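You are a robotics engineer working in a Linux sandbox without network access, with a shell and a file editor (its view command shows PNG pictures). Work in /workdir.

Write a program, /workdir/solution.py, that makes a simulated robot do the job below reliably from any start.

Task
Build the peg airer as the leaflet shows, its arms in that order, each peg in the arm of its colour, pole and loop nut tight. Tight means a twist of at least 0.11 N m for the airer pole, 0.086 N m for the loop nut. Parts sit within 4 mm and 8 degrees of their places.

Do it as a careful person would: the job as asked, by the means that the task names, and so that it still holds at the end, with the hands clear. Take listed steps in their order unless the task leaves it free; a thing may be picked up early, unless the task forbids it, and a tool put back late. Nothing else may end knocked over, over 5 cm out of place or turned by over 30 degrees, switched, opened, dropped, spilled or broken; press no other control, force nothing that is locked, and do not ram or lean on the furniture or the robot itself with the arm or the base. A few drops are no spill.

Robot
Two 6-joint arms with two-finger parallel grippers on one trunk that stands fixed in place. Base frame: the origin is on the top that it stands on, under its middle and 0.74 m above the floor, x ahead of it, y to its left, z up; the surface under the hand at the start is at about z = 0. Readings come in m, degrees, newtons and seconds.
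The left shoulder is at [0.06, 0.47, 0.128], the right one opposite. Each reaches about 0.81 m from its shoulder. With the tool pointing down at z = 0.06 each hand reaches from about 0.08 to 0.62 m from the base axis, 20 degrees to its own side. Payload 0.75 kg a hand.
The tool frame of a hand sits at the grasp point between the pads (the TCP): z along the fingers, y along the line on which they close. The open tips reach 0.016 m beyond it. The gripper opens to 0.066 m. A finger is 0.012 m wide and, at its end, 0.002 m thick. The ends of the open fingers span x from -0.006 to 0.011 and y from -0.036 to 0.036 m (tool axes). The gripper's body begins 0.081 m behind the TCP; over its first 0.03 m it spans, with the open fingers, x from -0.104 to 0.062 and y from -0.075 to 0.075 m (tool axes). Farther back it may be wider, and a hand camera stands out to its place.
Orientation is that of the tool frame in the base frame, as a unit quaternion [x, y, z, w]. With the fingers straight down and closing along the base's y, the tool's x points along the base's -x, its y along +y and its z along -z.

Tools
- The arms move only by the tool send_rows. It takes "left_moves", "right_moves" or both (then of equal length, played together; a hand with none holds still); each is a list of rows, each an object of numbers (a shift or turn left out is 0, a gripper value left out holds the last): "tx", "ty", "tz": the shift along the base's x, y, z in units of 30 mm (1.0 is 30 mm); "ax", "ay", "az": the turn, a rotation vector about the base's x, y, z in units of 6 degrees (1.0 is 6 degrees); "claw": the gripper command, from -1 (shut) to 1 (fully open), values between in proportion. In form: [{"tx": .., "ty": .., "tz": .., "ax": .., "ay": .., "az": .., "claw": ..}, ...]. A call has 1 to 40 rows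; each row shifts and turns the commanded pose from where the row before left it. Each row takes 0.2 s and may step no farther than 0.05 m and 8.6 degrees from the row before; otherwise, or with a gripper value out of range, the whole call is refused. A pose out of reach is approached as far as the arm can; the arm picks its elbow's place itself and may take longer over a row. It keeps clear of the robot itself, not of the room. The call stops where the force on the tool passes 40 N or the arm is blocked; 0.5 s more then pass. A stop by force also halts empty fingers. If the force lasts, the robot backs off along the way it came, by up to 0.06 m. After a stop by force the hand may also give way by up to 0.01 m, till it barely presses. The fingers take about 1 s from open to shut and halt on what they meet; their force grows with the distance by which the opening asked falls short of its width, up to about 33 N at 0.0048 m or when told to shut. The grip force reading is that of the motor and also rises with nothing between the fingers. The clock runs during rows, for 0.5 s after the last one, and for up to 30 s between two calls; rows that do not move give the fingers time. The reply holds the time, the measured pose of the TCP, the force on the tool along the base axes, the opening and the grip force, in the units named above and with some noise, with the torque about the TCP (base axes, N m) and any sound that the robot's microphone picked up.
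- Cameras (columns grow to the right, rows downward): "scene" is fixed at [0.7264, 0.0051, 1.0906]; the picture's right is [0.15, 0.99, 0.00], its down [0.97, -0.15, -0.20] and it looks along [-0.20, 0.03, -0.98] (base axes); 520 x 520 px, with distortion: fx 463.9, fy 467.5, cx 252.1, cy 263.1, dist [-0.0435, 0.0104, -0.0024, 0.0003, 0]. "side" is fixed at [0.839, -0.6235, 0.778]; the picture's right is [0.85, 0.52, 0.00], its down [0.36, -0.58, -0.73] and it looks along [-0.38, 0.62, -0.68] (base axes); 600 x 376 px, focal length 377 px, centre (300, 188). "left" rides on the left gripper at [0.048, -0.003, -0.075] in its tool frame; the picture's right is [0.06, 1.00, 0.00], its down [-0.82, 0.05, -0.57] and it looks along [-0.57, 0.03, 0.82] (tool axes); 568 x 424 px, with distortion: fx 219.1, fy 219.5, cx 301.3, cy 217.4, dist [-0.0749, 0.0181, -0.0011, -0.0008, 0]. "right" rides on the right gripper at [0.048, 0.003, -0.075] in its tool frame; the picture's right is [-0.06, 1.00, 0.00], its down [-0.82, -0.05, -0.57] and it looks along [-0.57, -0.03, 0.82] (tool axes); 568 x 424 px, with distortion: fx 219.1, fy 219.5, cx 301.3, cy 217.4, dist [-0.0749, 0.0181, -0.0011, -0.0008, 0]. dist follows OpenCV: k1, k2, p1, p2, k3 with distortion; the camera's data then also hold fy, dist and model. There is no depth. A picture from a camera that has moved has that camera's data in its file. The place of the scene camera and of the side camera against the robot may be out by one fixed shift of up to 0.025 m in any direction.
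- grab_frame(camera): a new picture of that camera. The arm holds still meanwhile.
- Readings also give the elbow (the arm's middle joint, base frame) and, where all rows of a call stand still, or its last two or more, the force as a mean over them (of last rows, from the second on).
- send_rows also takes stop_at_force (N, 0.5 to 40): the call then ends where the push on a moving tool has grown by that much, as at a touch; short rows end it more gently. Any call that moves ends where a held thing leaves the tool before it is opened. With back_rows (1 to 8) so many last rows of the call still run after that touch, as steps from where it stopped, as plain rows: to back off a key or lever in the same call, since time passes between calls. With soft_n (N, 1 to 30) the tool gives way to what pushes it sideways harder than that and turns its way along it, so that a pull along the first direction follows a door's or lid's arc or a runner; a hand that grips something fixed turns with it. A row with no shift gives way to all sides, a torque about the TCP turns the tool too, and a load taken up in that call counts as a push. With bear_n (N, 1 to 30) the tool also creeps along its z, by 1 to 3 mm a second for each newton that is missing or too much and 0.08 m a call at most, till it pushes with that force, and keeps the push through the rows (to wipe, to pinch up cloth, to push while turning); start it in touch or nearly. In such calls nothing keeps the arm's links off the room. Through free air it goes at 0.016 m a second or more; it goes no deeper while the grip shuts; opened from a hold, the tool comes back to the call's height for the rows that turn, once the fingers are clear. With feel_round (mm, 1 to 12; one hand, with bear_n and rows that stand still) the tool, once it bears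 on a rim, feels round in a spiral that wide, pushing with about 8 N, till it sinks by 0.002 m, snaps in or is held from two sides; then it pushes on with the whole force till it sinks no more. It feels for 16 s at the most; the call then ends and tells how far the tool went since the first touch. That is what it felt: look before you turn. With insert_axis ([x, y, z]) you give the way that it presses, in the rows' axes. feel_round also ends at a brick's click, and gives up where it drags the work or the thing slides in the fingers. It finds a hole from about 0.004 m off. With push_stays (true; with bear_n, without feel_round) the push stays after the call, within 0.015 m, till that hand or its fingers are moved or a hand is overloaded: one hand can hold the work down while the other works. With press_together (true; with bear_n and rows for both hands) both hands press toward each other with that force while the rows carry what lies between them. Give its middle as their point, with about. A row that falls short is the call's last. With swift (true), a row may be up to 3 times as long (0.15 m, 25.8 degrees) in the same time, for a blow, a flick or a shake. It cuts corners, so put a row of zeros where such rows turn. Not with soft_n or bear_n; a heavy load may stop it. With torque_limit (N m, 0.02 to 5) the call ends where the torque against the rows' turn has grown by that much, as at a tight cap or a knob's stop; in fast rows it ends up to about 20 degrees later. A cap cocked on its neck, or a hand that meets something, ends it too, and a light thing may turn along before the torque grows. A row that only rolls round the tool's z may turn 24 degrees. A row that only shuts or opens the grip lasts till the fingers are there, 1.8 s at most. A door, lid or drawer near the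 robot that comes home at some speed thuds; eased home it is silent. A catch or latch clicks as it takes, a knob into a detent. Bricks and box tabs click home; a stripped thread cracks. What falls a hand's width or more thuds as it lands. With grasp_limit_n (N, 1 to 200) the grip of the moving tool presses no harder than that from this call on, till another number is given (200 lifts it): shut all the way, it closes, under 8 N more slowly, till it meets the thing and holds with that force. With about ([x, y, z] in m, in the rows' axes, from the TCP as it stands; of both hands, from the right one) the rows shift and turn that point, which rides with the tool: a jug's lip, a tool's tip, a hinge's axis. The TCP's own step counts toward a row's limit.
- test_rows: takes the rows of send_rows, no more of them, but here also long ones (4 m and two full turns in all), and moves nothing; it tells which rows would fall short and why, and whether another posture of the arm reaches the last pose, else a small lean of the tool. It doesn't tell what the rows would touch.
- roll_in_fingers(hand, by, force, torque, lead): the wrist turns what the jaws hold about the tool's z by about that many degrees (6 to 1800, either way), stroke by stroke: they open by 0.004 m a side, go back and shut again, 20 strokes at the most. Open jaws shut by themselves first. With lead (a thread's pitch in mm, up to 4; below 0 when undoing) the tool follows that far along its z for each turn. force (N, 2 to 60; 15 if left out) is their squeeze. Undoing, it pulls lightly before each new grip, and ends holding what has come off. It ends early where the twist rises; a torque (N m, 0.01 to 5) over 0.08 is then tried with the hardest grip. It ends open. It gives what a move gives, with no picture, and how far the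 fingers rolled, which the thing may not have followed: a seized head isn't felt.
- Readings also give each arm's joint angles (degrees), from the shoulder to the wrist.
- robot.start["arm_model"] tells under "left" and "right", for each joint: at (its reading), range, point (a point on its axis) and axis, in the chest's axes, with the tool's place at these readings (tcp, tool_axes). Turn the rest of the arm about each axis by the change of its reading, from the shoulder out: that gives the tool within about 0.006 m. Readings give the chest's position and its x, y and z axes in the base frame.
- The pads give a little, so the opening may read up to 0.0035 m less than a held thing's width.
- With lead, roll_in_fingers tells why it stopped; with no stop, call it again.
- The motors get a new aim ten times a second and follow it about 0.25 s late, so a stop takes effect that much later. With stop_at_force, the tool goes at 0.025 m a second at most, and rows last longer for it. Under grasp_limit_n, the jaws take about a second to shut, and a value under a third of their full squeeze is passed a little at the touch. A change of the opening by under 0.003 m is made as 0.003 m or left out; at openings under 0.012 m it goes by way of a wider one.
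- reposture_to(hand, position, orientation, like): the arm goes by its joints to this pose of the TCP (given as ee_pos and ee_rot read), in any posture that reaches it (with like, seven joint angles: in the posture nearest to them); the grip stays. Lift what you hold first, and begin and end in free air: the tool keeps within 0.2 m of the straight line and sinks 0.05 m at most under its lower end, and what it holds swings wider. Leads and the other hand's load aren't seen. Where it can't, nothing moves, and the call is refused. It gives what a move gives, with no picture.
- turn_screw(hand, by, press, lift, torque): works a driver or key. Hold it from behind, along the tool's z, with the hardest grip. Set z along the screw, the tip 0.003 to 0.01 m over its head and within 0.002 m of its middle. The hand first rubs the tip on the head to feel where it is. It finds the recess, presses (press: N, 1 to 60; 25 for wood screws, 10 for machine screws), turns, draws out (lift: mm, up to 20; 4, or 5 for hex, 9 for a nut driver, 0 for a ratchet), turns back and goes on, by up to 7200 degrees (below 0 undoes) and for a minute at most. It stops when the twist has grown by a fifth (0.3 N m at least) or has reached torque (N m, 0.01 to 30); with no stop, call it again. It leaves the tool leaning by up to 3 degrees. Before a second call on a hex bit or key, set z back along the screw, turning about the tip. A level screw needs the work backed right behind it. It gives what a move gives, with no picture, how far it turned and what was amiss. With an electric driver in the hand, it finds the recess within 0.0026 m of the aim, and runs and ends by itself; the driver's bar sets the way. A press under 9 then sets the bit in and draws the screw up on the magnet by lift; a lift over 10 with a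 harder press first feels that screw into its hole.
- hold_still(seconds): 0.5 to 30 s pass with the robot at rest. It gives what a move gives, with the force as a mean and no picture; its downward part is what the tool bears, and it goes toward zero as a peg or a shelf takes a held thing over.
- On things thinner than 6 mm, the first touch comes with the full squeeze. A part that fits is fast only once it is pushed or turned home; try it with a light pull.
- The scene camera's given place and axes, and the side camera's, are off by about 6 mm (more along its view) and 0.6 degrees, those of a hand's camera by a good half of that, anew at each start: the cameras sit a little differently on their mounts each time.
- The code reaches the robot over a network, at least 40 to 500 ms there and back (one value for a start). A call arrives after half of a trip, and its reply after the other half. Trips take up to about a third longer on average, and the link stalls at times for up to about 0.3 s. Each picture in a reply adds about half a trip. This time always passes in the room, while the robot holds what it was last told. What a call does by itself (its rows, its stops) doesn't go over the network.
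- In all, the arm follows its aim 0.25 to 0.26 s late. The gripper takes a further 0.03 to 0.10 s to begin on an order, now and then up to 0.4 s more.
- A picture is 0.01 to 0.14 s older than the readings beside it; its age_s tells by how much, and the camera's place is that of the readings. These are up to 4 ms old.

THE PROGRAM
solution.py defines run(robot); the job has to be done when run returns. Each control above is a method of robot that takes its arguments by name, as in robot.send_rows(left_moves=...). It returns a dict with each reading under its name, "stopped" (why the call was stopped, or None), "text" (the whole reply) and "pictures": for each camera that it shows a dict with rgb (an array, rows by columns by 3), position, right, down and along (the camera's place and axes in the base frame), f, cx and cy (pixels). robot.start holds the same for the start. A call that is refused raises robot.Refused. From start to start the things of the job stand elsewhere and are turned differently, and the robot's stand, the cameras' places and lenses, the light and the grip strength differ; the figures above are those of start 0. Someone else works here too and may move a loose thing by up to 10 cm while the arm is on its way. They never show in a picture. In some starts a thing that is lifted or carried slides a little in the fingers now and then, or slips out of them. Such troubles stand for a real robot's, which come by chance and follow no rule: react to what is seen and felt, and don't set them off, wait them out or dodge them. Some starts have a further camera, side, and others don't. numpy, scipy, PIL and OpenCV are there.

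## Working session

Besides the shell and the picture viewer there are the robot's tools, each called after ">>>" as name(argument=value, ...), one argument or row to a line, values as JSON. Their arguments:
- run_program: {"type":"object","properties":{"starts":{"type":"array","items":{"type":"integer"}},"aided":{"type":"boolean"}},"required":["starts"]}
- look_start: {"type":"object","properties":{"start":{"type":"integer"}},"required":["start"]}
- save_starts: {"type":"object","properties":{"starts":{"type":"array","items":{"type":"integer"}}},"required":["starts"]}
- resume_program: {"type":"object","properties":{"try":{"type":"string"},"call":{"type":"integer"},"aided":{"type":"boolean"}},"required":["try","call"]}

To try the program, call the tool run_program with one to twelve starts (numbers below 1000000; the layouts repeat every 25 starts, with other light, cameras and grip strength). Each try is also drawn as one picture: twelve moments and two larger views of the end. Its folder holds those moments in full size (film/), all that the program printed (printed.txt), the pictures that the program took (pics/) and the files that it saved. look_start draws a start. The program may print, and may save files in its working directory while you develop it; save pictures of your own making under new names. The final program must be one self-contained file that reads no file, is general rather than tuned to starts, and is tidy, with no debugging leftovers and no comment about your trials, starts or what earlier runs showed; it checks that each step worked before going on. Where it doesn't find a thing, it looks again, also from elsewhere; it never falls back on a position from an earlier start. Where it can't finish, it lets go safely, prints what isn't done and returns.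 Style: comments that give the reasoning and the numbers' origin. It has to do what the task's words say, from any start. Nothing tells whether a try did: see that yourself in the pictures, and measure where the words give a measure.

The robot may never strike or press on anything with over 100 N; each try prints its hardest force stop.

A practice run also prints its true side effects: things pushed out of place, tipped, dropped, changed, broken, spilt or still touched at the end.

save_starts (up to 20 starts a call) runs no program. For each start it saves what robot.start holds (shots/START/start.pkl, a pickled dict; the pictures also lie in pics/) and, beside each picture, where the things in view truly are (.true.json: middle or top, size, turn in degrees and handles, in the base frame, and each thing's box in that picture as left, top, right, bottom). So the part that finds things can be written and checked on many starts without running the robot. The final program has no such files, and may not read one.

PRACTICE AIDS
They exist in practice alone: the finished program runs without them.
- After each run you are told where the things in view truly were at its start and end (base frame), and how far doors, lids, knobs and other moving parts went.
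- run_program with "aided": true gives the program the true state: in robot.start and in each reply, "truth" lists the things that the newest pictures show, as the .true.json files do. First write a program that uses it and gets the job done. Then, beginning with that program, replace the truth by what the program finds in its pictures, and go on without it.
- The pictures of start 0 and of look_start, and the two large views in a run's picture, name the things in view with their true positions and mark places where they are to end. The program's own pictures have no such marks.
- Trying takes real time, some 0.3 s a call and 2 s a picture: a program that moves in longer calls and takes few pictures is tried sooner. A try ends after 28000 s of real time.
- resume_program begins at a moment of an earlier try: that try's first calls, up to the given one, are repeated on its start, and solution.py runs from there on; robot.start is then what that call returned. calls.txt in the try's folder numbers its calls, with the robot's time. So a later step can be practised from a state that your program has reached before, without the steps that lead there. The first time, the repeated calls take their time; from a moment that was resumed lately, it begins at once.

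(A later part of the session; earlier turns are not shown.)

View /workdir/v/a.png

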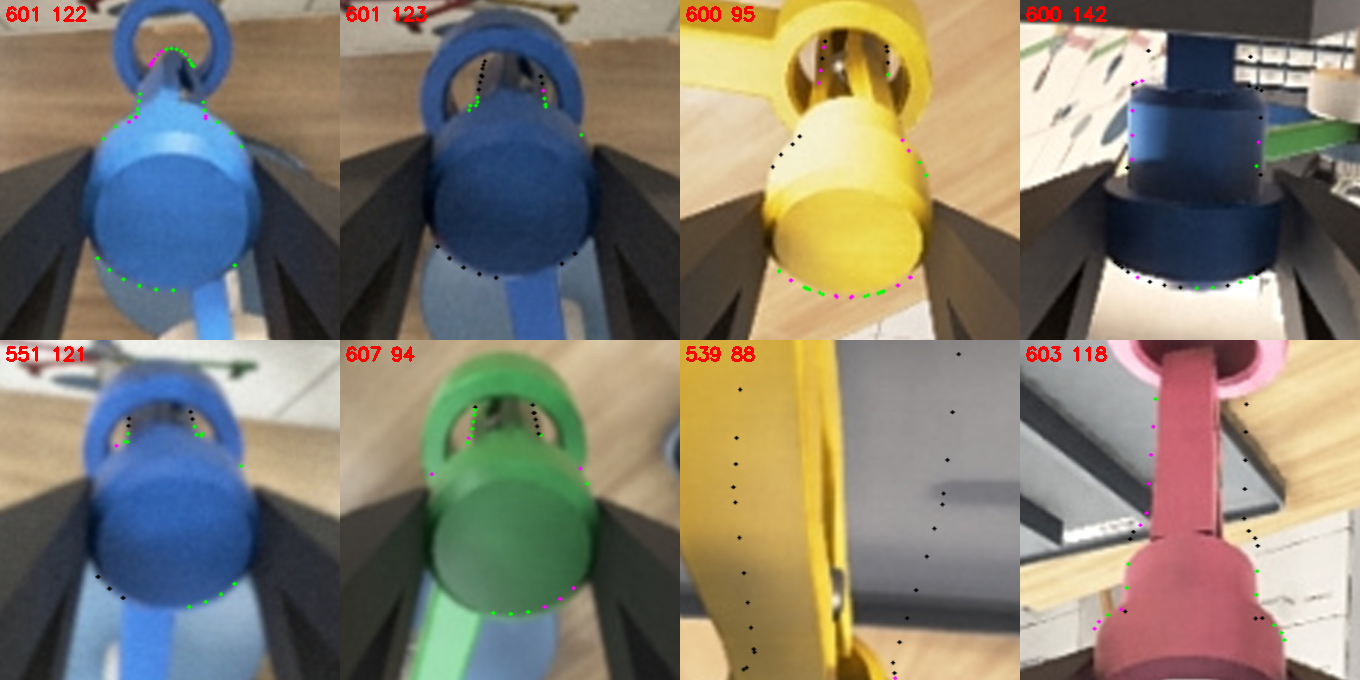

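```bash
cd /workdir; wc -l src/*.py; grep -n "def \|^class " src/g_job.py
```

```text
   445 src/a_core.py
   118 src/b_view.py
    89 src/c_calib.py
   252 src/d_shapes.py
   154 src/e_find.py
   394 src/f_plan.py
   892 src/g_job.py
  2344 total
24:def mirrored(arm, postures):
29:def upright(T):
33:def tight(torques):
42:class Job:
45:    def __init__(self, robot):
69:    def move(self, arm, q, alone=True):
80:    def look(self, arm):
86:    def survey(self):
125:    def search(self, body):
147:    def review(self, views, found):
159:    def hang(self, body):
165:    def refit(self, bodies, views, spread, pivot=None, moves=(), enough=0.33):
187:    def place(self, body, base):
191:    def stand_airer(self, T):
196:    def in_sight(self, bodies, views):
199:    def see_airer(self, views):
218:    def see_bar(self, bar, views):
227:    def see_peg(self, peg, views):
239:    def inspect(self, views):
255:    def find_airer(self):
262:    def hover(self, arm, T, body, alone=True):
275:    def take(self, arm, body, way):
301:    def close_on(self, arm, body, way):
314:    def hand_over(self, giver, mounts):
329:    def withdraw(self, arm):
339:    def let_go(self, arm):
346:    def see_load(self, arm):
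364:    def carry(self, arm, goal, rise):
375:    def put_down(self, arm, pose):
391:    def set_back(self, arm):
401:    def unload(self, arm):
412:    def shift(self, body):
430:    def fetch(self, arm, body, goal):
460:    def insert(self, arm, base, offset):
505:    def persist(self, step, *arguments):
525:    def back_off(self, arm):
536:    def mount(self, arm, body, base):
558:    def drag_foot(self):
592:    def clear_spot(self):
604:    def screw(self, body, stroke, whole):
654:    def turn_hub(self, bar, by):
681:    def fit_pole(self):
687:    def handy_pocket(self):
695:    def fit_hub(self, direction):
701:    def fit_bar(self, direction):
703:        def ahead(bar):
719:    def fit_nut(self):
724:    def reach_head(self, arm, peg, T, retreat, alone=True):
734:    def press_pair(self, peg):
781:    def check_peg(self, peg, views):
790:    def fit_peg(self):
799:    def pegs_to_do(self):
802:    def check_all(self):
827:    def straighten(self):
845:    def build(self):
869:    def finish(self):
886:def run(robot):
```

```bash
cd /workdir; sed -n 1,460p src/g_job.py
```

```text
# ---------------------------------------------------------------- the job

# Postures of the left arm (the right one mirrors them) that keep the hand high above all things and show its half of
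# the table and the leaflet. Every joint takes very different angles, so that its error can be told from the others'.
SURVEY = np.array([[0, -25, 110, 0, 85, 0], [-5, 15, 72, -25, 100, -60], [-12, 18, 58, 0, 100, -130],
                   [-10, 25, 55, 35, 110, 35], [-30, 25, 55, 15, 110, 85], [-45, 15, 68, -15, 75, 40],
                   [-45, 15, 65, 15, 70, 130], [-45, 10, 55, -5, 95, 140], [-28, 12, 70, 10, 70, 150],
                   [-8, 10, 75, 0, 85, 160], [-30, 5, 78, -10, 102, 110], [-20, -35, 125, 25, 72, 70.]])
PARK = SURVEY[0]
TABLE = (0.15, -0.65), (0.8, 0.65)      # corners of the area that the hands reach

# Heights of each part over its final place: where it clears the airer, first meets it, and comes to rest on it.
# They follow from the shapes; pole and nut rest on the start of their threads, and a peg on its push fit.
Seat = collections.namedtuple('Seat', 'clear rim floor')
SEATS = {kind: Seat(*np.array(heights) * MM) for kind, heights in {
    'pole': (12, 12, 3.5), 'hub': (62, 62, 0), 'arm': (18, 18, 1), 'disc': (24, 24, 1),
    'nut': (12, 12, 6), 'peg': (64.5, 14.5, 11)}.items()}
HOVER = 12 * MM                         # more than a travelling arm ends off its aim
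POCKET, RING = 22.5 * MM, 127.5 * MM    # from the pole to a bar's tongue, and from there to its ring


def mirrored(arm, postures):
    """Postures of the left arm, as they are for that arm."""
    return postures * [-arm.sign, 1, 1, -arm.sign, 1, -arm.sign]


def upright(T):
    return frame(T[:3, 3], rz(bearing(T[:3, 0])))


def tight(torques):
    """Whether a run of wrist torques (N m) shows a tight thread.

    The task asks for 0.11 at most. The joints' friction adds about 0.05 to a reading and noise as much again, so it
    takes two readings near 0.26, or six over 0.19 where the fingers slip round first.
    """
    return np.mean(torques[-2:]) > 0.26 or min(torques[-6:]) > 0.19


class Job:
    """The build. The right hand fits the bars, from the tray on its side, and the left hand all else."""

    def __init__(self, robot):
        self.robot, self.scene = robot, Scene()
        self.left, self.right = self.arms = [Arm(robot, name, robot.start) for name in ('left', 'right')]
        self.left.other, self.right.other = self.right, self.left
        self.trays = [Body('parts tray', 'grey'), Body('arm tray', 'grey')]
        self.scene.rack = self.trays[0]
        self.foot, self.disc = Body('foot', 'slate'), Body('disc', 'slate')
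        self.hub, self.pole, self.nut = [Body(kind, 'white') for kind in ('hub', 'pole', 'nut')]
        self.bars, self.pegs = [[Body(kind, colour) for colour in COLOURS] for kind in ('arm', 'peg')]
        self.mates = dict(zip(self.bars + self.pegs, self.pegs + self.bars))
        # Each part's final pose in the foot's frame; those of the bars and pegs come with the leaflet.
        self.places = {body: frame(Z * height * MM) for body, height in
                       ((self.foot, 0), (self.pole, 20), (self.hub, 110), (self.disc, 148), (self.nut, 160))}
        self.leaflet = None
        self.built = [self.foot]
        self.loose = set()                      # set in, but not yet screwed down or pressed home
        self.askew = {}                         # bars out of line, and how far anticlockwise their rings are
        self.turned = collections.Counter()     # degrees that the pole and the nut have been screwed
        self.tries = collections.Counter()      # how often a peg has been pressed, or a bar straightened
        self.bound_for = frame()                # where a hand last travelled to
        self.mishaps = 0

    # ------------------------------------------------------------ moving and looking

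    def move(self, arm, q, alone=True):
        """Brings the arm to that posture, clear of everything; unless they work together, the other arm parks first."""
        other = arm.other
        if q is None:
            raise Trouble(f'the {arm.name} arm does not reach')
        if alone and max(abs(other.q - PARK)[:3]) > 25:
            self.move(other, PARK, False)
        self.bound_for = arm.tool(q)
        with self.scene.imagining(present=[Limb(other, [other.q])]):
            arm.travel(self.scene.route(arm, q))

    def look(self, arm):
        """A view from the arm's camera; empty fingers open first, to hide less."""
        if not arm.load and arm.width < OPEN - 3 * MM:
            arm.jaws(OPEN)
        return View(arm, self.robot.grab_frame(camera=arm.name)['pictures'][arm.name])

    def survey(self):
        """Calibrates the arms, reads the leaflet and finds every thing."""
        # The first pictures are taken at rest, so they give each camera's place on its tool.
        for arm in self.arms:
            View(arm, self.robot.start['pictures'][arm.name])
        for arm in self.arms[::-1]:
            arm.anchor()
            arm.travel([arm.q, PARK])
        views = []
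        # If the leaflet isn't made out, the round is repeated a little to either side.
        for elsewhere in (0, 1, -1):
            for arm in self.arms[::-1]:
                for q in mirrored(arm, SURVEY + elsewhere * np.array([4, 0, 0, 0, 0, 12])):
                    arm.travel([arm.q, q])
                    views.append(self.look(arm))
            self.leaflet, order = read_leaflet(calibrate(self.arms, views), views)
            if order:
                break
        else:
            raise Trouble('the leaflet cannot be read')
        for parts, out, height in ((self.bars, POCKET, 116 * MM), (self.pegs, POCKET + RING, 83.5 * MM)):
            parts.sort(key=lambda part: order.index(part.colour))
            self.places.update({part: frame(R=rz(72 * k)) @ frame([out, 0, height]) for k, part in enumerate(parts)})
        things = self.scene.things = [self.leaflet]
        left, right = [[view for view in views if view.arm is arm] for arm in self.arms]
        # Each thing is first looked for on the side where it is laid out, the larger ones before the smaller.
        for bodies, pictures, low, high in (([self.foot], views, (0.25, -0.25), (0.7, 0.25)),
                                            ([self.trays[1], *self.bars], right, (0.25, -0.65), (0.78, 0)),
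                                            ([self.trays[0], self.hub, self.pole, self.nut, self.disc, *self.pegs],
                                             left, (0.22, 0), (0.78, 0.62))):
            for body in bodies:
                if not find(body, pictures, things, low, high):
                    self.search(body)
                self.hang(body)
                things.append(body)
        # The pole stands on a pin of its tray, on which nothing may be set down later.
        pin = apply(inv(self.trays[0].T), self.pole.T[:3, 3]) / MM
        self.trays[0].solids.append(Block(pin - [5, 5, 4], pin + [5, 5, 12]))

    def search(self, body):
        """Looks for a thing that is not where it was, from the nearer arm's survey postures first."""
        note('SEARCH', body)
        last = np.array([0.45, 0, 0]) if body.T is None else body.T[:3, 3]
        views = []
        for arm in sorted(self.arms, key=lambda arm: norm(arm.shoulder - last)):
            # The best view of the last known place has it 0.2 m ahead, and above the fingers in the picture.
            for q in sorted(mirrored(arm, SURVEY),
                            key=lambda q: norm(apply(inv(arm.camera(q)), last * [1, 1, 0]) - [0, -0.08, 0.2])):
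                try:
                    self.move(arm, q)
                except Trouble:
                    continue
                views.append(self.look(arm))
                if len(views) % 4 == 0 and (body in self.built[1:] and self.refit([body], views, (3, 3, 3, 2, 2, 4))
                                            or find(body, views, self.scene.things, *TABLE)):
                    spy('found', body)
                    body.strayed = False
                    self.review(views, body)
                    return views
        raise Trouble(f'the {body} is nowhere to be seen')

    def review(self, views, found):
        """Where one loose thing has moved, others may have, too: these are found anew as far as the views show them."""
        loads = [arm.load for arm in self.arms]
        for body in self.scene.things:
            loose = body not in (self.leaflet, found, *loads, *self.built)
            if loose and sum(self.in_sight([body], [view]) for view in views) > 1:
                if not self.refit([body], views, (3, 3, 0.5, 0.3, 0.3, 2), enough=0.4):
                    body.strayed = not find(body, views, self.scene.things, *TABLE)
                    note('  REVIEW', body, body.strayed); spy('', body)
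            if body not in loads:
                self.hang(body)

    def hang(self, body):
        """A peg that is upright over a hole of the rack hangs in it, which gives its height."""
        for hole in self.scene.holes() if body.kind == 'peg' else ():
            if apart(body.T, hole)[0] < 0.014 and body.T[2, 2] > 0.98:
                body.T = frame([*body.T[:2, 3], hole[2, 3]])

    def refit(self, bodies, views, spread, pivot=None, moves=(), enough=0.33):
        """Corrects the pose of bodies that move as one from the views, if these show them; tells whether they do.

        Unless the fit from the present pose is plainly right, each of the moves is tried as a start, too, and has to
        beat it by a margin. Chance alone gives a support of about 0.2.
        """
        before, fits = [body.T for body in bodies], []
        for move in (np.eye(4), *moves):
            for body, T in zip(bodies, before):
                body.T = move @ T
            support, count = fit(bodies, views, spread, self.scene.things, pivot, (14, 8, 5, 3, 2))
            margin = 0.13 * fits[0][2] if fits else 0
            fits.append(((support - 0.2) * count - margin, support, count, [body.T for body in bodies]))
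            if fits[0][1] > 0.8:
                break
        _, support, _, poses = max(fits, key=first)
        note_fit(bodies, support, fits, pivot, poses, before)
        for body, T in zip(bodies, poses if support > enough else before):
            body.T = T
        spy('', bodies[-1])
        return support > enough

    def place(self, body, base):
        """The final place of a part, going by the pose of another part."""
        return upright(base.T @ inv(self.places[base]) @ self.places[body])

    def stand_airer(self, T):
        """Puts all built parts in their places on a foot at T."""
        for body in self.built:
            body.T = shifted(T @ self.places[body], Z * (SEATS[body.kind].floor if body in self.loose else 0))

    def in_sight(self, bodies, views):
        return sum(len(body.outline(view, self.scene.things)[0]) for body in bodies for view in views) > 25

    def see_airer(self, views):
        """Measures where the airer stands and how it is turned; tells whether the views show it."""
        bars, turns = [bar for bar in self.bars if bar in self.built], np.arange(-180, 180, 2)
        # The hub may have spun by any amount, so the bars' colours vote on its turn before the outline is fitted.
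        poses = np.array([self.foot.T @ frame(R=rz(turn)) for turn in turns])
        votes, spine = np.ones(len(turns)), np.linspace([20, 0, 28], [110, 0, 28], 10) * MM
        for bar, view in itertools.product(bars, views):
            uv = view.project([apply(T @ self.places[bar], spine) for T in poses])
            votes += np.sum(likeness(bar.colour, view.colours(uv)) * view.shows(uv), 1)
        best = np.argmax(votes * (1 - abs(turns) / 360))
        if bars: note('  votes', turns[best], votes[best], votes[90])
        self.stand_airer(self.foot.T)
        core = [body for body in self.built if body.kind in ('foot', 'pole', 'hub')]
        # A bare hub looks the same every 72 degrees, so a few starts cover all its turns.
        moves = swings(self.foot.T, rz, (-24, -12, 12, 24, 36) if self.hub in core and not bars else [turns[best]])
        seen = self.refit(core + bars, views, (3, 3, 0, 0, 0, 4 * (self.hub in core)), None, moves)
        self.stand_airer(self.foot.T)
        return seen

    def see_bar(self, bar, views):
        """Measures where a bar's ring is; its peg goes along."""
        peg, before = self.mates[bar], bar.T
        seen = self.refit([bar], views, (2, 3, 1.5, 0.5, 0.5, 2), bar.T @ frame(RING * X),
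                          swings(bar.T, rz, (-6, -3, 3, 6)))
        if peg in self.built:
            peg.T = bar.T @ inv(before) @ peg.T
        return seen

    def see_peg(self, peg, views):
        """Measures how high and how tilted a peg stands in its ring."""
        bar = self.mates[peg]
        if not self.see_bar(bar, views):
            return False
        peg.T = self.place(peg, bar)
        ring = peg.T @ frame(55 * MM * Z)
        # It may be part of the way home, rest on its push fit, or lean to any side with its clip caught on the ring.
        caught = [ring @ frame(R=rz(side) @ ry(17)) @ frame([3 * MM, 0, 23 * MM]) @ inv(ring)
                  for side in range(0, 360, 45)]
        return self.refit([peg], views, (0.4, 0.4, 3, 4, 4, 0), ring, [frame(Z * up * MM) for up in (5, 11)] + caught)

    def inspect(self, views):
        """Checks that the airer is as it should be, as far as the views show it: above all its newest part."""
        if not self.see_airer(views) and self.in_sight([self.foot], views):
            self.foot.strayed = True
            raise Trouble('the airer is not where it was')
        for body in [body for body in self.built[:-1] if body.colour in COLOURS] + self.built[-1:]:
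            place = body.T
            turns = (-3, 3) if body.colour in COLOURS else (-60, -30, 30, 60, 90) if body is self.nut else ()
            spread, moves = (1.5, 1.5, 3, 2, 2, 4), swings(self.foot.T, rz, turns)
            if self.in_sight([body], views) and not self.refit([body], views, spread, None, moves, 0.25):
                self.search(body)
            if apart(body.T, place)[0] > (0.025 if body.kind == 'peg' else 0.015):
                self.built.remove(body)
                raise Trouble(f'the {body} is not in its place')
            body.T = place

    def find_airer(self):
        """Looks for the airer anew. Its round foot shows no turn, so the last known one is the best guess."""
        turn = self.foot.T[:3, :3]
        views = self.search(self.foot)
        self.foot.T = frame(self.foot.T[:3, 3], turn)
        self.inspect(views)

    def hover(self, arm, T, body, alone=True):
        """Brings the tool to T, over a part of the airer, and measures that part from there."""
        self.move(arm, arm.joints(T), alone)
        before, views = body.T, [self.look(arm)]
        self.see_airer(views)
        seen = (self.see_peg(body, views) if body.kind == 'peg' else
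                self.refit([body], views, (2, 2, 0.5, 0.3, 0.3, 8), body.T @ GRIPS[body.kind][0].pose))
        if not seen or apart(body.T, before)[0] > 0.025:
            self.foot.strayed = True
            raise Trouble(f'the {body} is not where it was')

    # ------------------------------------------------------------ taking and placing

    def take(self, arm, body, way):
        """Measures the body from close by and takes hold of it. False if it was not where it was thought to be."""
        planned, retreat = way.tool(body), way.retreat(body)
        self.move(arm, arm.joints(shifted(planned, retreat)))
        views, body.glimpses = body.glimpses + [self.look(arm)], []
        # One view gives no depth, so the body is taken to be at its known height.
        tilt = 0.3 if body.T[2, 2] > 0.99 else 3
        if not self.in_sight([body], views[-1:]):
            arm.line(shifted(planned, 0.03 * unit(retreat)))
            views.append(self.look(arm))
        # A poor fit leads to a search; once that has borne the place out, less is asked of the next one.
        enough = 0.6 if body.colour == 'white' else 0.5 if body.kind == 'arm' else 0.4
        enough = max(enough - 0.08 * len(self.scene.shunned), 0.38)
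        spread = 4, 4, 0.5 if len(views) == 1 else 2, tilt, tilt, 5
        if not self.refit([body], views, spread, frame((body.T @ way.grip.pose)[:3, 3]), enough=enough):
            self.scene.shunned.append(planned)
            self.search(body)
            return False
        distance, angle = apart(way.tool(body), planned)
        # The fingers may have only 4 mm to spare, so a larger correction needs a new plan.
        if distance > 4 * MM or angle > 8:
            body.glimpses = views[-1:]
            return False
        self.close_on(arm, body, way)
        return True

    def close_on(self, arm, body, way):
        """Moves the open fingers straight onto the body, and shuts them."""
        T, grip = way.tool(body), way.grip
        arm.jaws(grip.width + 2 * way.spare)
        arm.retreat = way.retreat(body)
        arm.line(shifted(T, unit(arm.retreat) * MM))
        arm.settle(PAD, apply(T, PAD))
        off = apply(inv(arm.tool()) @ T, PAD) - PAD
        arm.pinch(body, grip.width)
        arm.load, arm.grip, arm.chances, arm.source = body, grip, 0, apply(arm.tool(), PAD)
        # Shutting centres the body between the fingers, but not along the pads.
        arm.gripped = arm.held = frame(off * [1, 0, 1]) @ inv(T) @ body.T

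    def hand_over(self, giver, mounts):
        """Passes a load to the other hand, which takes it in a way that suits one of the mounts."""
        taker, body = giver.other, giver.load
        giver.chances -= 1
        T, way = self.scene.meeting(giver, mounts)
        self.move(giver, giver.joints(T))
        self.see_load(giver)
        self.move(taker, taker.joints(shifted(way.tool(body), way.retreat(body))), False)
        self.refit([body], [self.look(taker)], (3, 3, 3, 1.5, 1.5, 1.5), body.T @ way.grip.pose)
        self.close_on(taker, body, way)
        taker.chances, taker.retreat = 2, None
        giver.load, giver.retreat = None, -giver.grip.rise * T[:3, 2]
        giver.jaws(OPEN)
        self.withdraw(giver)

    def withdraw(self, arm):
        """Takes the hand back to free air; a rise starts with the shoulder alone, or its lag would drag the hand
        sideways.
        """
        retreat, arm.retreat = arm.retreat, None
        T = shifted(arm.tool(), retreat)
        if retreat[2] > 0.4 * norm(retreat):
            arm.sink(-6 * MM)
        arm.line(arm.raised(T, 0) if arm.joints(T, 0.6) is None else T)

    def let_go(self, arm):
        """Opens just enough to miss the neighbours (or the nut's loop, which is 36 mm wide), and withdraws."""
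        body, arm.load = arm.load, None
        body.T = arm.tool() @ arm.held
        arm.jaws(48 * MM if body is self.nut else arm.grip.width + 8 * MM)
        self.withdraw(arm)

    def see_load(self, arm):
        """Measures how the load sits in the fingers, where it may have slid down or swung about the pads."""
        view, body = self.look(arm), arm.load
        tool = arm.tool(view.q)
        body.T, pads = tool @ arm.gripped, tool @ frame(PAD)
        spread = 2, 0.7, 2, 1, 4, 1
        if not self.refit([body], [view], spread, pads, swings(pads, ry, (-12, 12)), 0.3):
            # A long slide runs nearly along the line of sight and is easily imagined, so it is only a second guess.
            slides = [frame((tool[:3, 1] * tool[2, 1] - Z) * d * MM) for d in (5, 10, 15)]
            self.refit([body], [view], spread, pads, slides + swings(pads, ry, (-48, -36, -24, -12, 12, 24, 36, 48)))
        arm.held = inv(tool) @ body.T
        distance, angle = apart(arm.gripped @ arm.grip.pose, arm.held @ arm.grip.pose)
        if distance > 4 * MM or angle > 7:
            arm.gripped = arm.held
        if angle > 18:
            raise Trouble(f'the {body} has swung in the fingers')
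        return view

    def carry(self, arm, goal, rise):
        """Brings the load to that height over the handiest of the goal's look-alike turns, and returns that one."""
        body = arm.load
        goals = [goal @ frame(R=rz(turn)) for turn in range(0, 360, PERIOD[body.kind])]
        tools = [shifted(T, 6 * MM * Z) @ inv(arm.held) for T in goals]
        costs = self.scene.costs(arm, tools, [rise * Z] * len(goals), arm.grip.width + 8 * MM, lenient=True)
        if costs.min() == np.inf:
            raise Trouble(f'the {body} cannot be placed as it is held')
        self.move(arm, arm.joints(shifted(tools[costs.argmin()], rise * Z)))
        return goals[costs.argmin()]

    def put_down(self, arm, pose):
        """Hangs the load in the rack or, by feel, lays it on the table."""
        body, rack = arm.load, self.scene.rack
        if body.kind == 'peg' and pose[2, 2] > 0.9 and pose[2, 3] > 8 * MM:
            offset = self.insert(arm, rack, inv(rack.T) @ pose)
            self.let_go(arm)
            body.T = rack.T @ offset
        else:
            pose = self.carry(arm, pose, 0.03)
            self.see_load(arm)
            arm.retreat = 0.04 * Z
            arm.line(shifted(pose, 3 * MM * Z) @ inv(arm.held))
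            place = apply(pose @ inv(arm.held), PAD)
            arm.seat(PAD, place, rim=1, floor=place[2], press=4 * MM, widest=-1)     # no rim to find, so no circling
            self.let_go(arm)

    def set_back(self, arm):
        """Lowers a load that the fingers caught again higher up onto what broke its fall, and lets it go."""
        here, place = apply(arm.tool(), PAD), arm.source
        if norm((here - place)[:2]) > 0.02:
            place = np.r_[here[:2], place[2]]
        arm.grip, arm.chances, arm.load.strayed = arm.grip._replace(width=arm.width), 0, True
        arm.retreat = arm.grip.rise * Z
        arm.seat(PAD, place, place[2], place[2], 5 * MM, 3.5 * MM)
        self.let_go(arm)

    def unload(self, arm):
        """Sets the load down on the first free place that suits the way it is held."""
        scene, body = self.scene, arm.load
        holes = scene.free_holes(body) if body.kind == 'peg' and arm.chances > -2 else []
        places = [poses for rest in STOPS[body.kind] for poses in scene.free_places(body, [arm], rest)]
        for pose in itertools.chain(holes, *places):
            if scene.costs(arm, [shifted(pose, 6 * MM * Z) @ inv(arm.held)], [0.08 * Z], arm.width + 0.01)[0] < np.inf:
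                return self.put_down(arm, pose)
        arm.chances = 1
        raise Trouble(f'there is no safe place for the {body}')

    def shift(self, body):
        """Moves a loose part away, to where it can be taken for its place: a peg, for even the farthest ring."""
        spot, rise = self.scene.canopy.T[:3, 3], SEATS[body.kind].clear + HOVER
        arms, turn = (self.arms[::-1], 270) if body.kind == 'arm' else (self.arms, bearing(spot - self.left.shoulder))
        goal = frame(spot, rz(turn)) @ next(T for part, T in self.places.items() if part.kind == body.kind)
        for _ in range(3):
            if body.strayed:
                self.search(body)
            mounts = self.scene.wanted(arms[0], body, goal, rise)
            plan = self.scene.detour(arms, body, mounts, rise) or self.scene.detour(arms, body, mounts, rise, True)
            if not plan:
                break
            taker, way, stop = plan
            if self.take(taker, body, way):
                self.withdraw(taker)
                return self.put_down(taker, stop)
        raise Trouble(f'the {body} cannot be moved out of the way')

    def fetch(self, arm, body, goal):
        """Gets the body into that arm's fingers in a way that suits the goal."""
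        arms, rise = sorted(self.arms, key=lambda other: other is not arm), SEATS[body.kind].clear + HOVER
        for _ in range(8):
            if body.strayed:
                self.search(body)
            plan = self.scene.plan(arms, body, goal, rise)
            if not plan and any(then.min() < np.inf for _, then in self.scene.mounts(arm, body, goal, rise)):
                # It may be hemmed in. Pegs topple at a touch, so they are moved away rather than shaved past.
                gaps = {part: body.distance(apply(part.T, part.points)).min()
                        for part in self.places if part not in (body, *self.built)}
                near = sorted((part for part in gaps if gaps[part] < 0.03),
                              key=lambda part: (part.kind != 'peg', gaps[part]))
                if not near or near[0].kind != 'peg':
                    plan = self.scene.plan(arms, body, goal, rise, lenient=True)
                if not plan and near:
                    self.shift(near[0])
                    continue
            if not plan:
                break
            taker, way, stop = plan
            if self.take(taker, body, way):
                taker.chances = 2 * (stop is None)
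                self.withdraw(taker)
                if stop is None:
                    return
                self.put_down(taker, stop)
        body.strayed = True
        raise Trouble(f'the {body} cannot be picked up')

    def insert(self, arm, base, offset):
```

```bash
cd /workdir; sed -n 460,892p src/g_job.py
```

```text
    def insert(self, arm, base, offset):
        """Sets the load in at its place, given in the frame of the base, and returns that place as it was turned."""
        body = arm.load
        clear, rim, floor = SEATS[body.kind] if base in self.built else SEATS['peg']._replace(floor=5 * MM)
        arm.chances -= 1
        goal = upright(base.T @ offset)
        offset = offset @ inv(goal) @ self.carry(arm, goal, clear + HOVER)
        arm.retreat = HOVER * Z
        # Load and base are measured twice on the way down, each time in one picture, so that the arm's errors cancel.
        views, guess = [], base.T
        for heights in ([clear], [rim]) if clear == rim else ([clear, rim + 4 * MM], [rim]):
            views.append(self.see_load(arm))
            base.T = guess
            seen = (self.see_bar(base, views) if base.kind == 'arm' else
                    self.refit([base], views, (1.5, 1.5, 0.2, 0.1, 0.1, 3), frame(goal[:3, 3])))
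            if not seen and base in self.built and self.in_sight([base], views[-1:]) and not self.see_airer(views):
                self.foot.strayed = True
                raise Trouble('the airer is not where it was')
            goal = upright(base.T @ offset)
            for height in heights:
                over = shifted(goal, (height + 5 * MM) * Z)
                distance, angle = apart(arm.tool() @ arm.held, over)
                if distance > 4 * MM or angle > 1.5:
                    arm.line(over @ inv(arm.held))
                arm.retreat = (clear + HOVER - height) * Z
        # The point that is steered is the one that meets the rim: a peg's shank, or the bottom of any other part.
        lead = Z * (clear - rim)
        arm.settle(apply(arm.held, lead), apply(over, lead), height=2.5 * MM)
        arm.retreat = (clear + HOVER) * Z
        place = apply(goal, lead)
        met = arm.seat(apply(arm.held, lead), place, place[2] + rim, place[2] + floor,
                       (4.5 if body.kind == 'arm' else 7) * MM, (4 if base.kind == 'arm' else 6) * MM)
        view = self.see_load(arm)
        if base.kind == 'arm':
            self.see_bar(base, [view])
        off = apply(body.T, lead) - apply(base.T @ offset, lead)
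        note('  height', off / MM, met)
        # A part that sits on the rim is still high; a peg may lean in its ring, since pressing will right it.
        leeway = 7 * MM if base.kind == 'arm' else max(3 * MM, 0.3 * (rim - floor))
        if not met or norm(off[:2]) > 9 * MM or off[2] > floor + leeway:
            arm.retreat = (clear + HOVER - off[2]) * Z
            raise Trouble(f'the {body} did not go in')
        arm.retreat = max(clear + HOVER, arm.grip.rise) * Z
        return offset

    def persist(self, step, *arguments):
        """Runs a step; after a mishap it backs the hands off and runs it again."""
        self.scene.shunned = []
        for tries_left in range(5, -1, -1):
            try:
                for arm in self.arms:
                    self.back_off(arm)
                for arm in self.arms:
                    if arm.load and arm.chances <= 0:
                        self.unload(arm)
                if self.foot.strayed:
                    self.find_airer()
                return step(*arguments)
            except Trouble as trouble:
                note('TROUBLE', trouble)
                self.mishaps += 1
                self.scene.shunned.append(self.bound_for)
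                if not tries_left or self.mishaps > 25:
                    raise

    def back_off(self, arm):
        """Frees a hand from wherever a step left it."""
        if arm.load is self.foot:
            arm.load = None
        if arm.has_slipped():
            self.set_back(arm)
        if arm.retreat is not None:
            if not arm.load:
                arm.jaws(arm.width + 0.012)
            self.withdraw(arm)

    def mount(self, arm, body, base):
        """Fetches a part, sets it in on its base, and checks that it stays there."""
        if body in self.built:
            return
        note('mount', body)
        goal = self.place(body, base)
        if body not in (arm.load, arm.other.load):
            self.fetch(arm, body, goal)
        # A bar that was picked up from its side or back goes to the other hand, and comes back the right way up.
        if arm.load is body and arm.grip.drawback == np.inf:
            self.hand_over(arm, RELAYS)
        if arm.other.load is body:
            self.hand_over(arm.other, self.scene.mounts(arm, body, goal, SEATS[body.kind].clear + HOVER))
        self.places[body] = self.places[base] @ self.insert(arm, base, inv(self.places[base]) @ self.places[body])
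        self.built.append(body)
        if body.kind in ('pole', 'nut', 'peg'):
            self.loose.add(body)
        self.let_go(arm)
        self.inspect([self.look(arm)])

    # ------------------------------------------------------------ the steps

    def drag_foot(self):
        """Slides the foot, which is laid out too far away to build on, to the work spot."""
        scene, foot, grip = self.scene, self.foot, GRIPS['foot'][0]
        spot, stud = scene.canopy.T[:3, 3], grip.pose[:3, 3]
        for attempt in range(6):
            # With the foot's x along the way, the grip's turns put a finger behind the stud, to push it.
            foot.T = frame(foot.T[:3, 3] * [1, 1, 0], rz(bearing(spot - foot.T[:3, 3])))
            gap = spot - foot.T[:3, 3]
            note('drag', gap / MM)
            # It may stop a little short, but hardly any nearer to the leaflet.
            if norm(gap + 2 * MM * X) < (5 + attempt) * MM:
                return
            goal = shifted(foot.T, gap)
            options = [(*cheapest(scene.picks(arm, foot, grip), scene.puts(arm, foot, grip, goal, grip.rise)), arm)
                       for arm in self.arms if not arm.load]
            cost, way, arm = min(options, key=first)
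            if cost == np.inf:
                break
            note('  plan', arm.name, cost, grip.leans[way.lean], grip.turns[way.turn])
            if not self.take(arm, foot, way):
                continue
            for _ in range(6):
                gap = (spot - apply(arm.tool() @ arm.held, stud)) * [1, 1, 0]
                # The 8 mm stud reads about 7 mm; less means that it is working its way out of the pads.
                if norm(gap) > 1.5 * MM and arm.width > 6.3 * MM:
                    n = int(norm(gap) / (7 * MM)) + 1
                    path = [arm.joints(shifted(arm.tool(), gap * k / n)) for k in range(1, n + 1)]
                    arm.steer([arm.aim + q - arm.q for q in path[:9] if q is not None], 1)
            self.let_go(arm)
            foot.T = frame(apply(foot.T, stud) * [1, 1, 0])
            if not self.refit([foot], [self.look(arm)], (4, 4, 0, 0, 0, 0), enough=0.5):
                self.search(foot)
        raise Trouble('the foot cannot be brought within reach of both hands')

    def clear_spot(self):
        """Moves the pegs that the airer would stand over or shut in, while they can still be reached."""
        scene, grip = self.scene, GRIPS['peg'][0]
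        spot = scene.canopy.T[:3, 3]
        for peg in sorted(self.pegs, key=lambda peg: -peg.T[2, 2] - norm(peg.T[:3, 3] - spot)):
            out = norm((apply(peg.T, peg.points) - spot)[:, :2]).min()
            with scene.imagining(present=[scene.canopy]):
                shut_in = out < 0.15 or out < 0.22 and all(way.cost > 8 for way in scene.picks(self.left, peg, grip))
            if out < 0.22: note('near', peg, out / MM, shut_in)
            if shut_in:
                self.shift(peg)

    def screw(self, body, stroke, whole):
        """Screws the pole or the nut down in strokes of the wrist, till it is tight.

        Its thread takes about whole degrees in all. Tightness much earlier than that would be a jam.
        """
        arm, grip = self.left, GRIPS[body.kind][0]
        starts = [grasp(grip, turn, 0) for turn in grip.turns if arm.joints(body.T @ grasp(grip, turn, 0)) is not None]
        if not starts:
            raise Trouble(f'the {body} is out of reach')
        hold = min(starts, key=lambda hold: abs(arm.joints(body.T @ hold)[5] + stroke / 2 - 20))
        self.hover(arm, arm.raised(body.T @ hold, grip.rise - SEATS[body.kind].floor), body)
        T = upright(body.T) @ hold
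        arm.jaws(grip.width + 0.022)
        arm.retreat = grip.rise * Z
        axis = np.r_[body.T[:2, 3], (self.places[body] @ grip.pose)[2, 3] + 2.5 * MM]
        arm.line(shifted(T, axis - apply(T, PAD * Z)))
        torques = [0]
        for _ in range(20):
            arm.settle(PAD * Z, axis, 1.3 * MM, 2.5 * MM)
            arm.pinch(body, grip.width)
            turns, centres = [], []
            while arm.aim[5] < stroke / 2 - 5 and not tight(torques):
                # The last stretch goes in small steps, so as not to overtighten. Each stroke first bears down a little.
                free = torques[-1] < 0.14 and self.turned[body] < whole - 150
                step = min(48 if free else 15, stroke / 2 - arm.aim[5])
                arm.roll(step, 0 if turns else arm.lowering(4 * MM))
                self.turned[body] += step
                turns.append(arm.q[5])
                torques.append(arm.reply[arm.name + '_moment'][2])
                centres.append(apply(arm.tool(), PAD * Z) - axis)
            note('  stroke', arm.width / MM, np.mean(centres, 0) / MM, torques[-len(centres):], self.turned[body])
            arm.jaws(grip.width + 0.022)
            self.places[body] = frame(self.places[body][:3, 3], rz(bearing((inv(self.foot.T) @ arm.tool())[:3, 0])))
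            self.stand_airer(self.foot.T)
            if tight(torques):
                break
            if len(turns) > 3:
                # A wrist that is off the thread's axis is pulled round in a circle; the next stroke moves toward its
                # middle.
                swing = np.exp(-1j * DEG * np.array(turns))
                middle = np.linalg.lstsq(np.c_[swing ** 0, swing], np.array(centres) @ [1, 1j, 0], rcond=None)[0][0]
                axis[:2] += np.clip([0.6 * middle.real, 0.6 * middle.imag], -2 * MM, 2 * MM)
            arm.roll(-stroke, arm.lowering(-4 * MM, 0))
        if not tight(torques) or self.turned[body] < 0.45 * whole:
            raise Trouble(f'the {body} does not screw down')
        print(f'The {body} is screwed down with {np.mean(torques[-2:]):.2f} N m.')
        self.loose.discard(body)
        self.withdraw(arm)
        self.inspect([self.look(arm)])

    def turn_hub(self, bar, by):
        """Pushes the bar round with the shut fingers, 0.1 m from the pole; clockwise, which cannot loosen the pole."""
        arm, scene = self.right, self.scene
        start = bearing(bar.T[:3, 0])
        # The fingers come down 16 degrees behind the bar, and touch it at 6.
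        spots = [self.foot.T[:3, 3] + rz(start + a) @ [0.1, 0, 0.135] for a in np.linspace(16, 6 - by, 22)]
        sweeps = np.array([[frame(P, pointing(heading, lean)) @ frame(-PAD) for P in spots]
                           for heading in range(0, 360, 20) for lean in range(-40, 41, 10)])
        costs = scene.costs(arm, sweeps[:, 0], [0.05 * Z] * len(sweeps), 0)
        with scene.imagining(set(self.bars) & set(self.built)):
            costs += sum(scene.costs(arm, sweeps[:, k], [0.05 * Z] * len(sweeps), 0) for k in (7, 14, 21))
        note('turn hub', by, costs.min(), costs.argmin())
        if costs.min() == np.inf:
            raise Trouble('the hub cannot be turned')
        tools = list(sweeps[costs.argmin()])
        self.move(arm, arm.joints(shifted(tools[0], 0.05 * Z)))
        arm.jaws(0)
        arm.retreat = 0.05 * Z
        arm.line(tools[0])
        # Should the sweep break off, the airer has to be looked for again.
        self.foot.strayed = True
        arm.follow([arm.joints(T) for T in tools + tools[-2:-4:-1]])
        self.foot.strayed = False
        self.stand_airer(self.foot.T @ frame(R=rz(-by)))
        self.withdraw(arm)
        self.inspect([self.look(arm)])

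    def fit_pole(self):
        if self.pole not in self.built and apart(self.foot.T, self.scene.canopy.T)[0] > 0.015:
            self.drag_foot()
        self.mount(self.left, self.pole, self.foot)
        self.screw(self.pole, 300, 1100)

    def handy_pocket(self):
        """The direction of the pocket that the right hand fills best."""
        directions = range(240, 300, 5)
        pockets = [frame(self.foot.T[:3, 3], rz(d)) @ self.places[self.bars[0]] for d in directions]
        costs = [min(then.min() for _, then in self.scene.mounts(self.right, self.bars[0], T, 0.03)) for T in pockets]
        note('direction', np.array(costs))
        return directions[2 + np.argmin(np.convolve(np.minimum(costs, 20), np.ones(5), 'valid'))]

    def fit_hub(self, direction):
        """Sets the hub on the pole with a pocket in that direction."""
        if self.hub not in self.built:
            self.stand_airer(frame(self.foot.T[:3, 3], rz(direction)))
        self.mount(self.left, self.hub, self.pole)

    def fit_bar(self, direction):
        """Fits the next bar in the leaflet's order, after turning the hub till its pocket lies in that direction."""
        def ahead(bar):
            """How far clockwise the bar's pocket has to go, from -25 to 335 degrees."""
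            return wrap(bearing(self.place(bar, self.foot)[:3, 0]) - direction - 155) + 155

        bar = self.right.load or next(bar for bar in self.bars if bar not in self.built)
        for _ in range(7):
            handles = [bar for bar in self.bars if bar in self.built]
            if not handles:
                # The first bar may have any pocket, so it takes the nearest.
                self.stand_airer(self.foot.T @ frame(R=rz(-72 * round(ahead(bar) / 72))))
            if ahead(bar) < 12 or not handles or self.right.load:
                return self.mount(self.right, bar, self.hub)
            handle = min(handles, key=ahead)
            self.turn_hub(handle, min(ahead(bar), 72 + ahead(handle), 85))
        raise Trouble('the hub does not turn')

    def fit_nut(self):
        self.mount(self.left, self.nut, self.disc)
        # Strokes of half a turn bring the fingers back to either side of the loop.
        self.screw(self.nut, 180, 2200)

    def reach_head(self, arm, peg, T, retreat, alone=True):
        """Puts the open fingers round the head of a peg in its ring, and returns where that head is when it is home."""
        self.hover(arm, shifted(T, retreat), peg, alone)
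        head = apply(peg.T, HEAD)
        arm.jaws(HEAD_WIDTH + 0.014)
        arm.retreat = retreat
        arm.line(shifted(T, head + MM * Z - apply(T, PAD)))
        arm.settle(PAD, head, height=1.5 * MM)
        return apply(self.place(peg, self.mates[peg]), HEAD)

    def press_pair(self, peg):
        """Presses the peg home while the other hand does the same to one across the airer.

        A peg takes 5 to 25 N, and 10 N on one ring alone would tip the airer over. Both are held by the head, which
        keeps them from jamming askew. The push grows in steps, and only a second try goes to the top of that range.
        """
        arms, k, hardest = [self.right, self.left], self.pegs.index(peg), 28 if self.tries[peg] else 20
        options = []
        for partner in self.pegs[k - 2], self.pegs[k - 3]:
            for pair in (peg, partner), (partner, peg):
                cost, holds = self.scene.presses(arms, pair, [self.place(peg, self.foot) for peg in pair])
                options.append((cost + 2 * (partner not in self.loose), pair, holds))
        cost, pair, holds = min(options, key=first)
        note('press', *pair, np.array([o[0] for o in options]), [round(np.arccos(-T[2, 2]) / DEG) for T, _ in holds or ()])
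        if cost == np.inf:
            raise Trouble(f'the {peg} cannot be pressed home')
        homes = {}
        for arm, peg, hold in reversed(list(zip(arms, pair, holds))):
            homes[arm] = self.reach_head(arm, peg, *hold, alone=arm is self.left)
        for arm, peg in zip(arms, pair):
            arm.pinch(peg, HEAD_WIDTH)
            _, rim, floor = homes[arm][2] + np.array(SEATS['peg'])
            height = apply(arm.tool(), PAD)[2]
            if height > rim + 2 * MM:
                # A peg that is caught by its clip is first stood up and let down onto its push fit.
                arm.settle(PAD, np.r_[homes[arm][:2], height], height=4 * MM)
                arm.seat(PAD, homes[arm], rim, floor, 4 * MM, 4 * MM)
        # The bars bend under the push, so a head that is home reads 2 mm low; that hand then eases off by 5 N.
        bear, proud = [arm.pressing(PAD) for arm in arms], np.full(2, np.inf)
        for force in range(4, hardest + 1, 4):
            before = proud
            proud = np.array([bear[k](force - 5 * (before[k] < -2 * MM)) - homes[arms[k]][2] for k in (0, 1)])
            note('  proud', proud / MM, [arm.width for arm in arms])
            if max(before + proud) < -2.5 * MM:
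                break
        self.tries.update(pair)
        self.askew = {}
        for arm in arms:
            arm.steer(arm.aims([arm.q]))
        for arm in arms:
            arm.jaws(HEAD_WIDTH + 0.014)
        for arm in arms:
            self.withdraw(arm)
        for arm, peg in zip(arms, pair):
            self.check_peg(peg, [self.look(arm)])
        peek(self, pair)

    def check_peg(self, peg, views):
        """Notes whether the peg is home, if the views show it; the limits keep inside the task's 4 mm and 8 degrees."""
        self.see_airer(views)
        if self.in_sight([peg], views) and self.see_peg(peg, views):
            proud = apply(peg.T - self.place(peg, self.mates[peg]), HEAD)[2]
            note('  home?', peg, proud / MM, np.arccos(peg.T[2, 2]) / DEG)
            (self.loose.add if proud > 2.2 * MM or peg.T[2, 2] < np.cos(7 * DEG) else self.loose.discard)(peg)
        self.stand_airer(self.foot.T)

    def fit_peg(self):
        """Sets the next peg into the ring of its colour or, once all are in, presses one home."""
        missing = [peg for peg in self.pegs if peg not in self.built]
        if missing:
            peg = self.left.load or missing[0]
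            self.mount(self.left, peg, self.mates[peg])
        else:
            self.press_pair(min((peg for peg in self.pegs if peg in self.loose), key=self.tries.__getitem__))

    def pegs_to_do(self):
        return any(peg not in self.built or peg in self.loose and self.tries[peg] < 3 for peg in self.pegs)

    def check_all(self):
        """Looks the whole airer over from above the nut, in three directions, and notes what is left to put right."""
        arm, views = self.left, []
        nut = self.nut.T[:3, 3]
        above = arm.joints(arm.raised(frame(nut, pointing(bearing(nut - arm.shoulder))), 0.08))
        for roll in (-120, 0, 120):
            self.move(arm, None if above is None else above + JOINT[5] * roll)
            views.append(self.look(arm))
        self.inspect(views)
        for peg in self.pegs:
            self.check_peg(peg, views)
        # A bar can swing 4 degrees in its pocket, which is 9 mm at its ring and over 4 mm at its middle. The pockets
        # are hidden now, so the tongues' mean shift tells the hub's turn; the nut has dragged them 0.2 mm clockwise.
        poses = []
        for bar in self.bars:
            place = bar.T
            if self.refit([bar], views, (1, 2, 1, 0.5, 0.5, 4), place, swings(place, rz, (-3, 3))):
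                poses.append(inv(place) @ bar.T)
            bar.T = place
        if len(poses) == len(self.bars):
            hub_turn = (np.mean([T[1, 3] for T in poses]) + 0.2 * MM) / POCKET
            skews = {bar: (T[1, 0] - hub_turn) * RING for bar, T in zip(self.bars, poses)}
            note('skew', np.array(list(skews.values())) / MM)
            self.askew = {bar: skew for bar, skew in skews.items() if abs(skew) > 2.7 * MM and self.tries[bar] < 2}

    def straighten(self):
        """Swings each skewed bar back into line with its pocket, by the head of its peg."""
        while self.askew:
            bar, skew = self.askew.popitem()
            peg = self.mates[bar]
            self.tries[bar] += 1
            options = [(*self.scene.presses([arm], [peg], [self.place(peg, self.foot)]), arm) for arm in self.arms]
            _, holds, arm = min(options, key=first)
            note('straighten', bar, skew / MM, arm.name)
            if holds:
                home = self.reach_head(arm, peg, *holds[0])
                point = apply(inv(arm.tool()), home) * [1, 0, 1]
                arm.pinch(peg, HEAD_WIDTH)
                arm.settle(point, home - skew * bar.T[:3, 1], 0.7 * MM, 4 * MM)
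                arm.jaws(HEAD_WIDTH + 0.014)
                self.withdraw(arm)
                self.stand_airer(self.foot.T)

    def build(self):
        """The steps, in the leaflet's order."""
        scene = self.scene
        self.survey()
        spy('survey', self)
        standing = [apply(thing.T, thing.points) for thing in scene.things] + [[arm.shoulder for arm in self.arms]]
        scene.table = Delaunay(np.concatenate(standing)[:, :2])
        scene.canopy = Body('canopy', None, frame(scene.work_spot(self.arms, self.leaflet, self.trays)))
        note('spot', scene.canopy.T[:3, 3] / MM)
        self.persist(self.clear_spot)
        self.persist(self.drag_foot)
        self.persist(self.fit_pole)
        direction = self.handy_pocket()
        self.persist(self.fit_hub, direction)
        while set(self.bars) - set(self.built):
            self.persist(self.fit_bar, direction)
        self.persist(self.mount, self.left, self.disc, self.hub)
        self.persist(self.fit_nut)
        while self.pegs_to_do() or self.askew:
            while self.pegs_to_do():
                self.persist(self.fit_peg)
            self.persist(self.straighten)
            self.persist(self.check_all)

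    def finish(self):
        """Empties the hands, brings them clear and says what is not done."""
        # The second round is for a hand that met a mishap, or had the other one in its way.
        for last_round, arm in itertools.product((False, True), self.arms):
            try:
                self.back_off(arm)
                if arm.load:
                    self.unload(arm)
                self.move(arm, PARK, False)
            except Trouble as trouble:
                if last_round:
                    print(f'The {arm.name} hand is not clear: {trouble}.')
        for part in self.pole, self.hub, *self.bars, self.disc, self.nut, *self.pegs:
            if part not in self.built or part in self.loose:
                print(f'Not done: the {part} is not {"fast" if part in self.built else "fitted"}.')


def run(robot):
    job = Job(robot)
    try:
        job.build()
    except Trouble as trouble:
        print(f'Stopped, because {trouble}.')
    job.finish()
```

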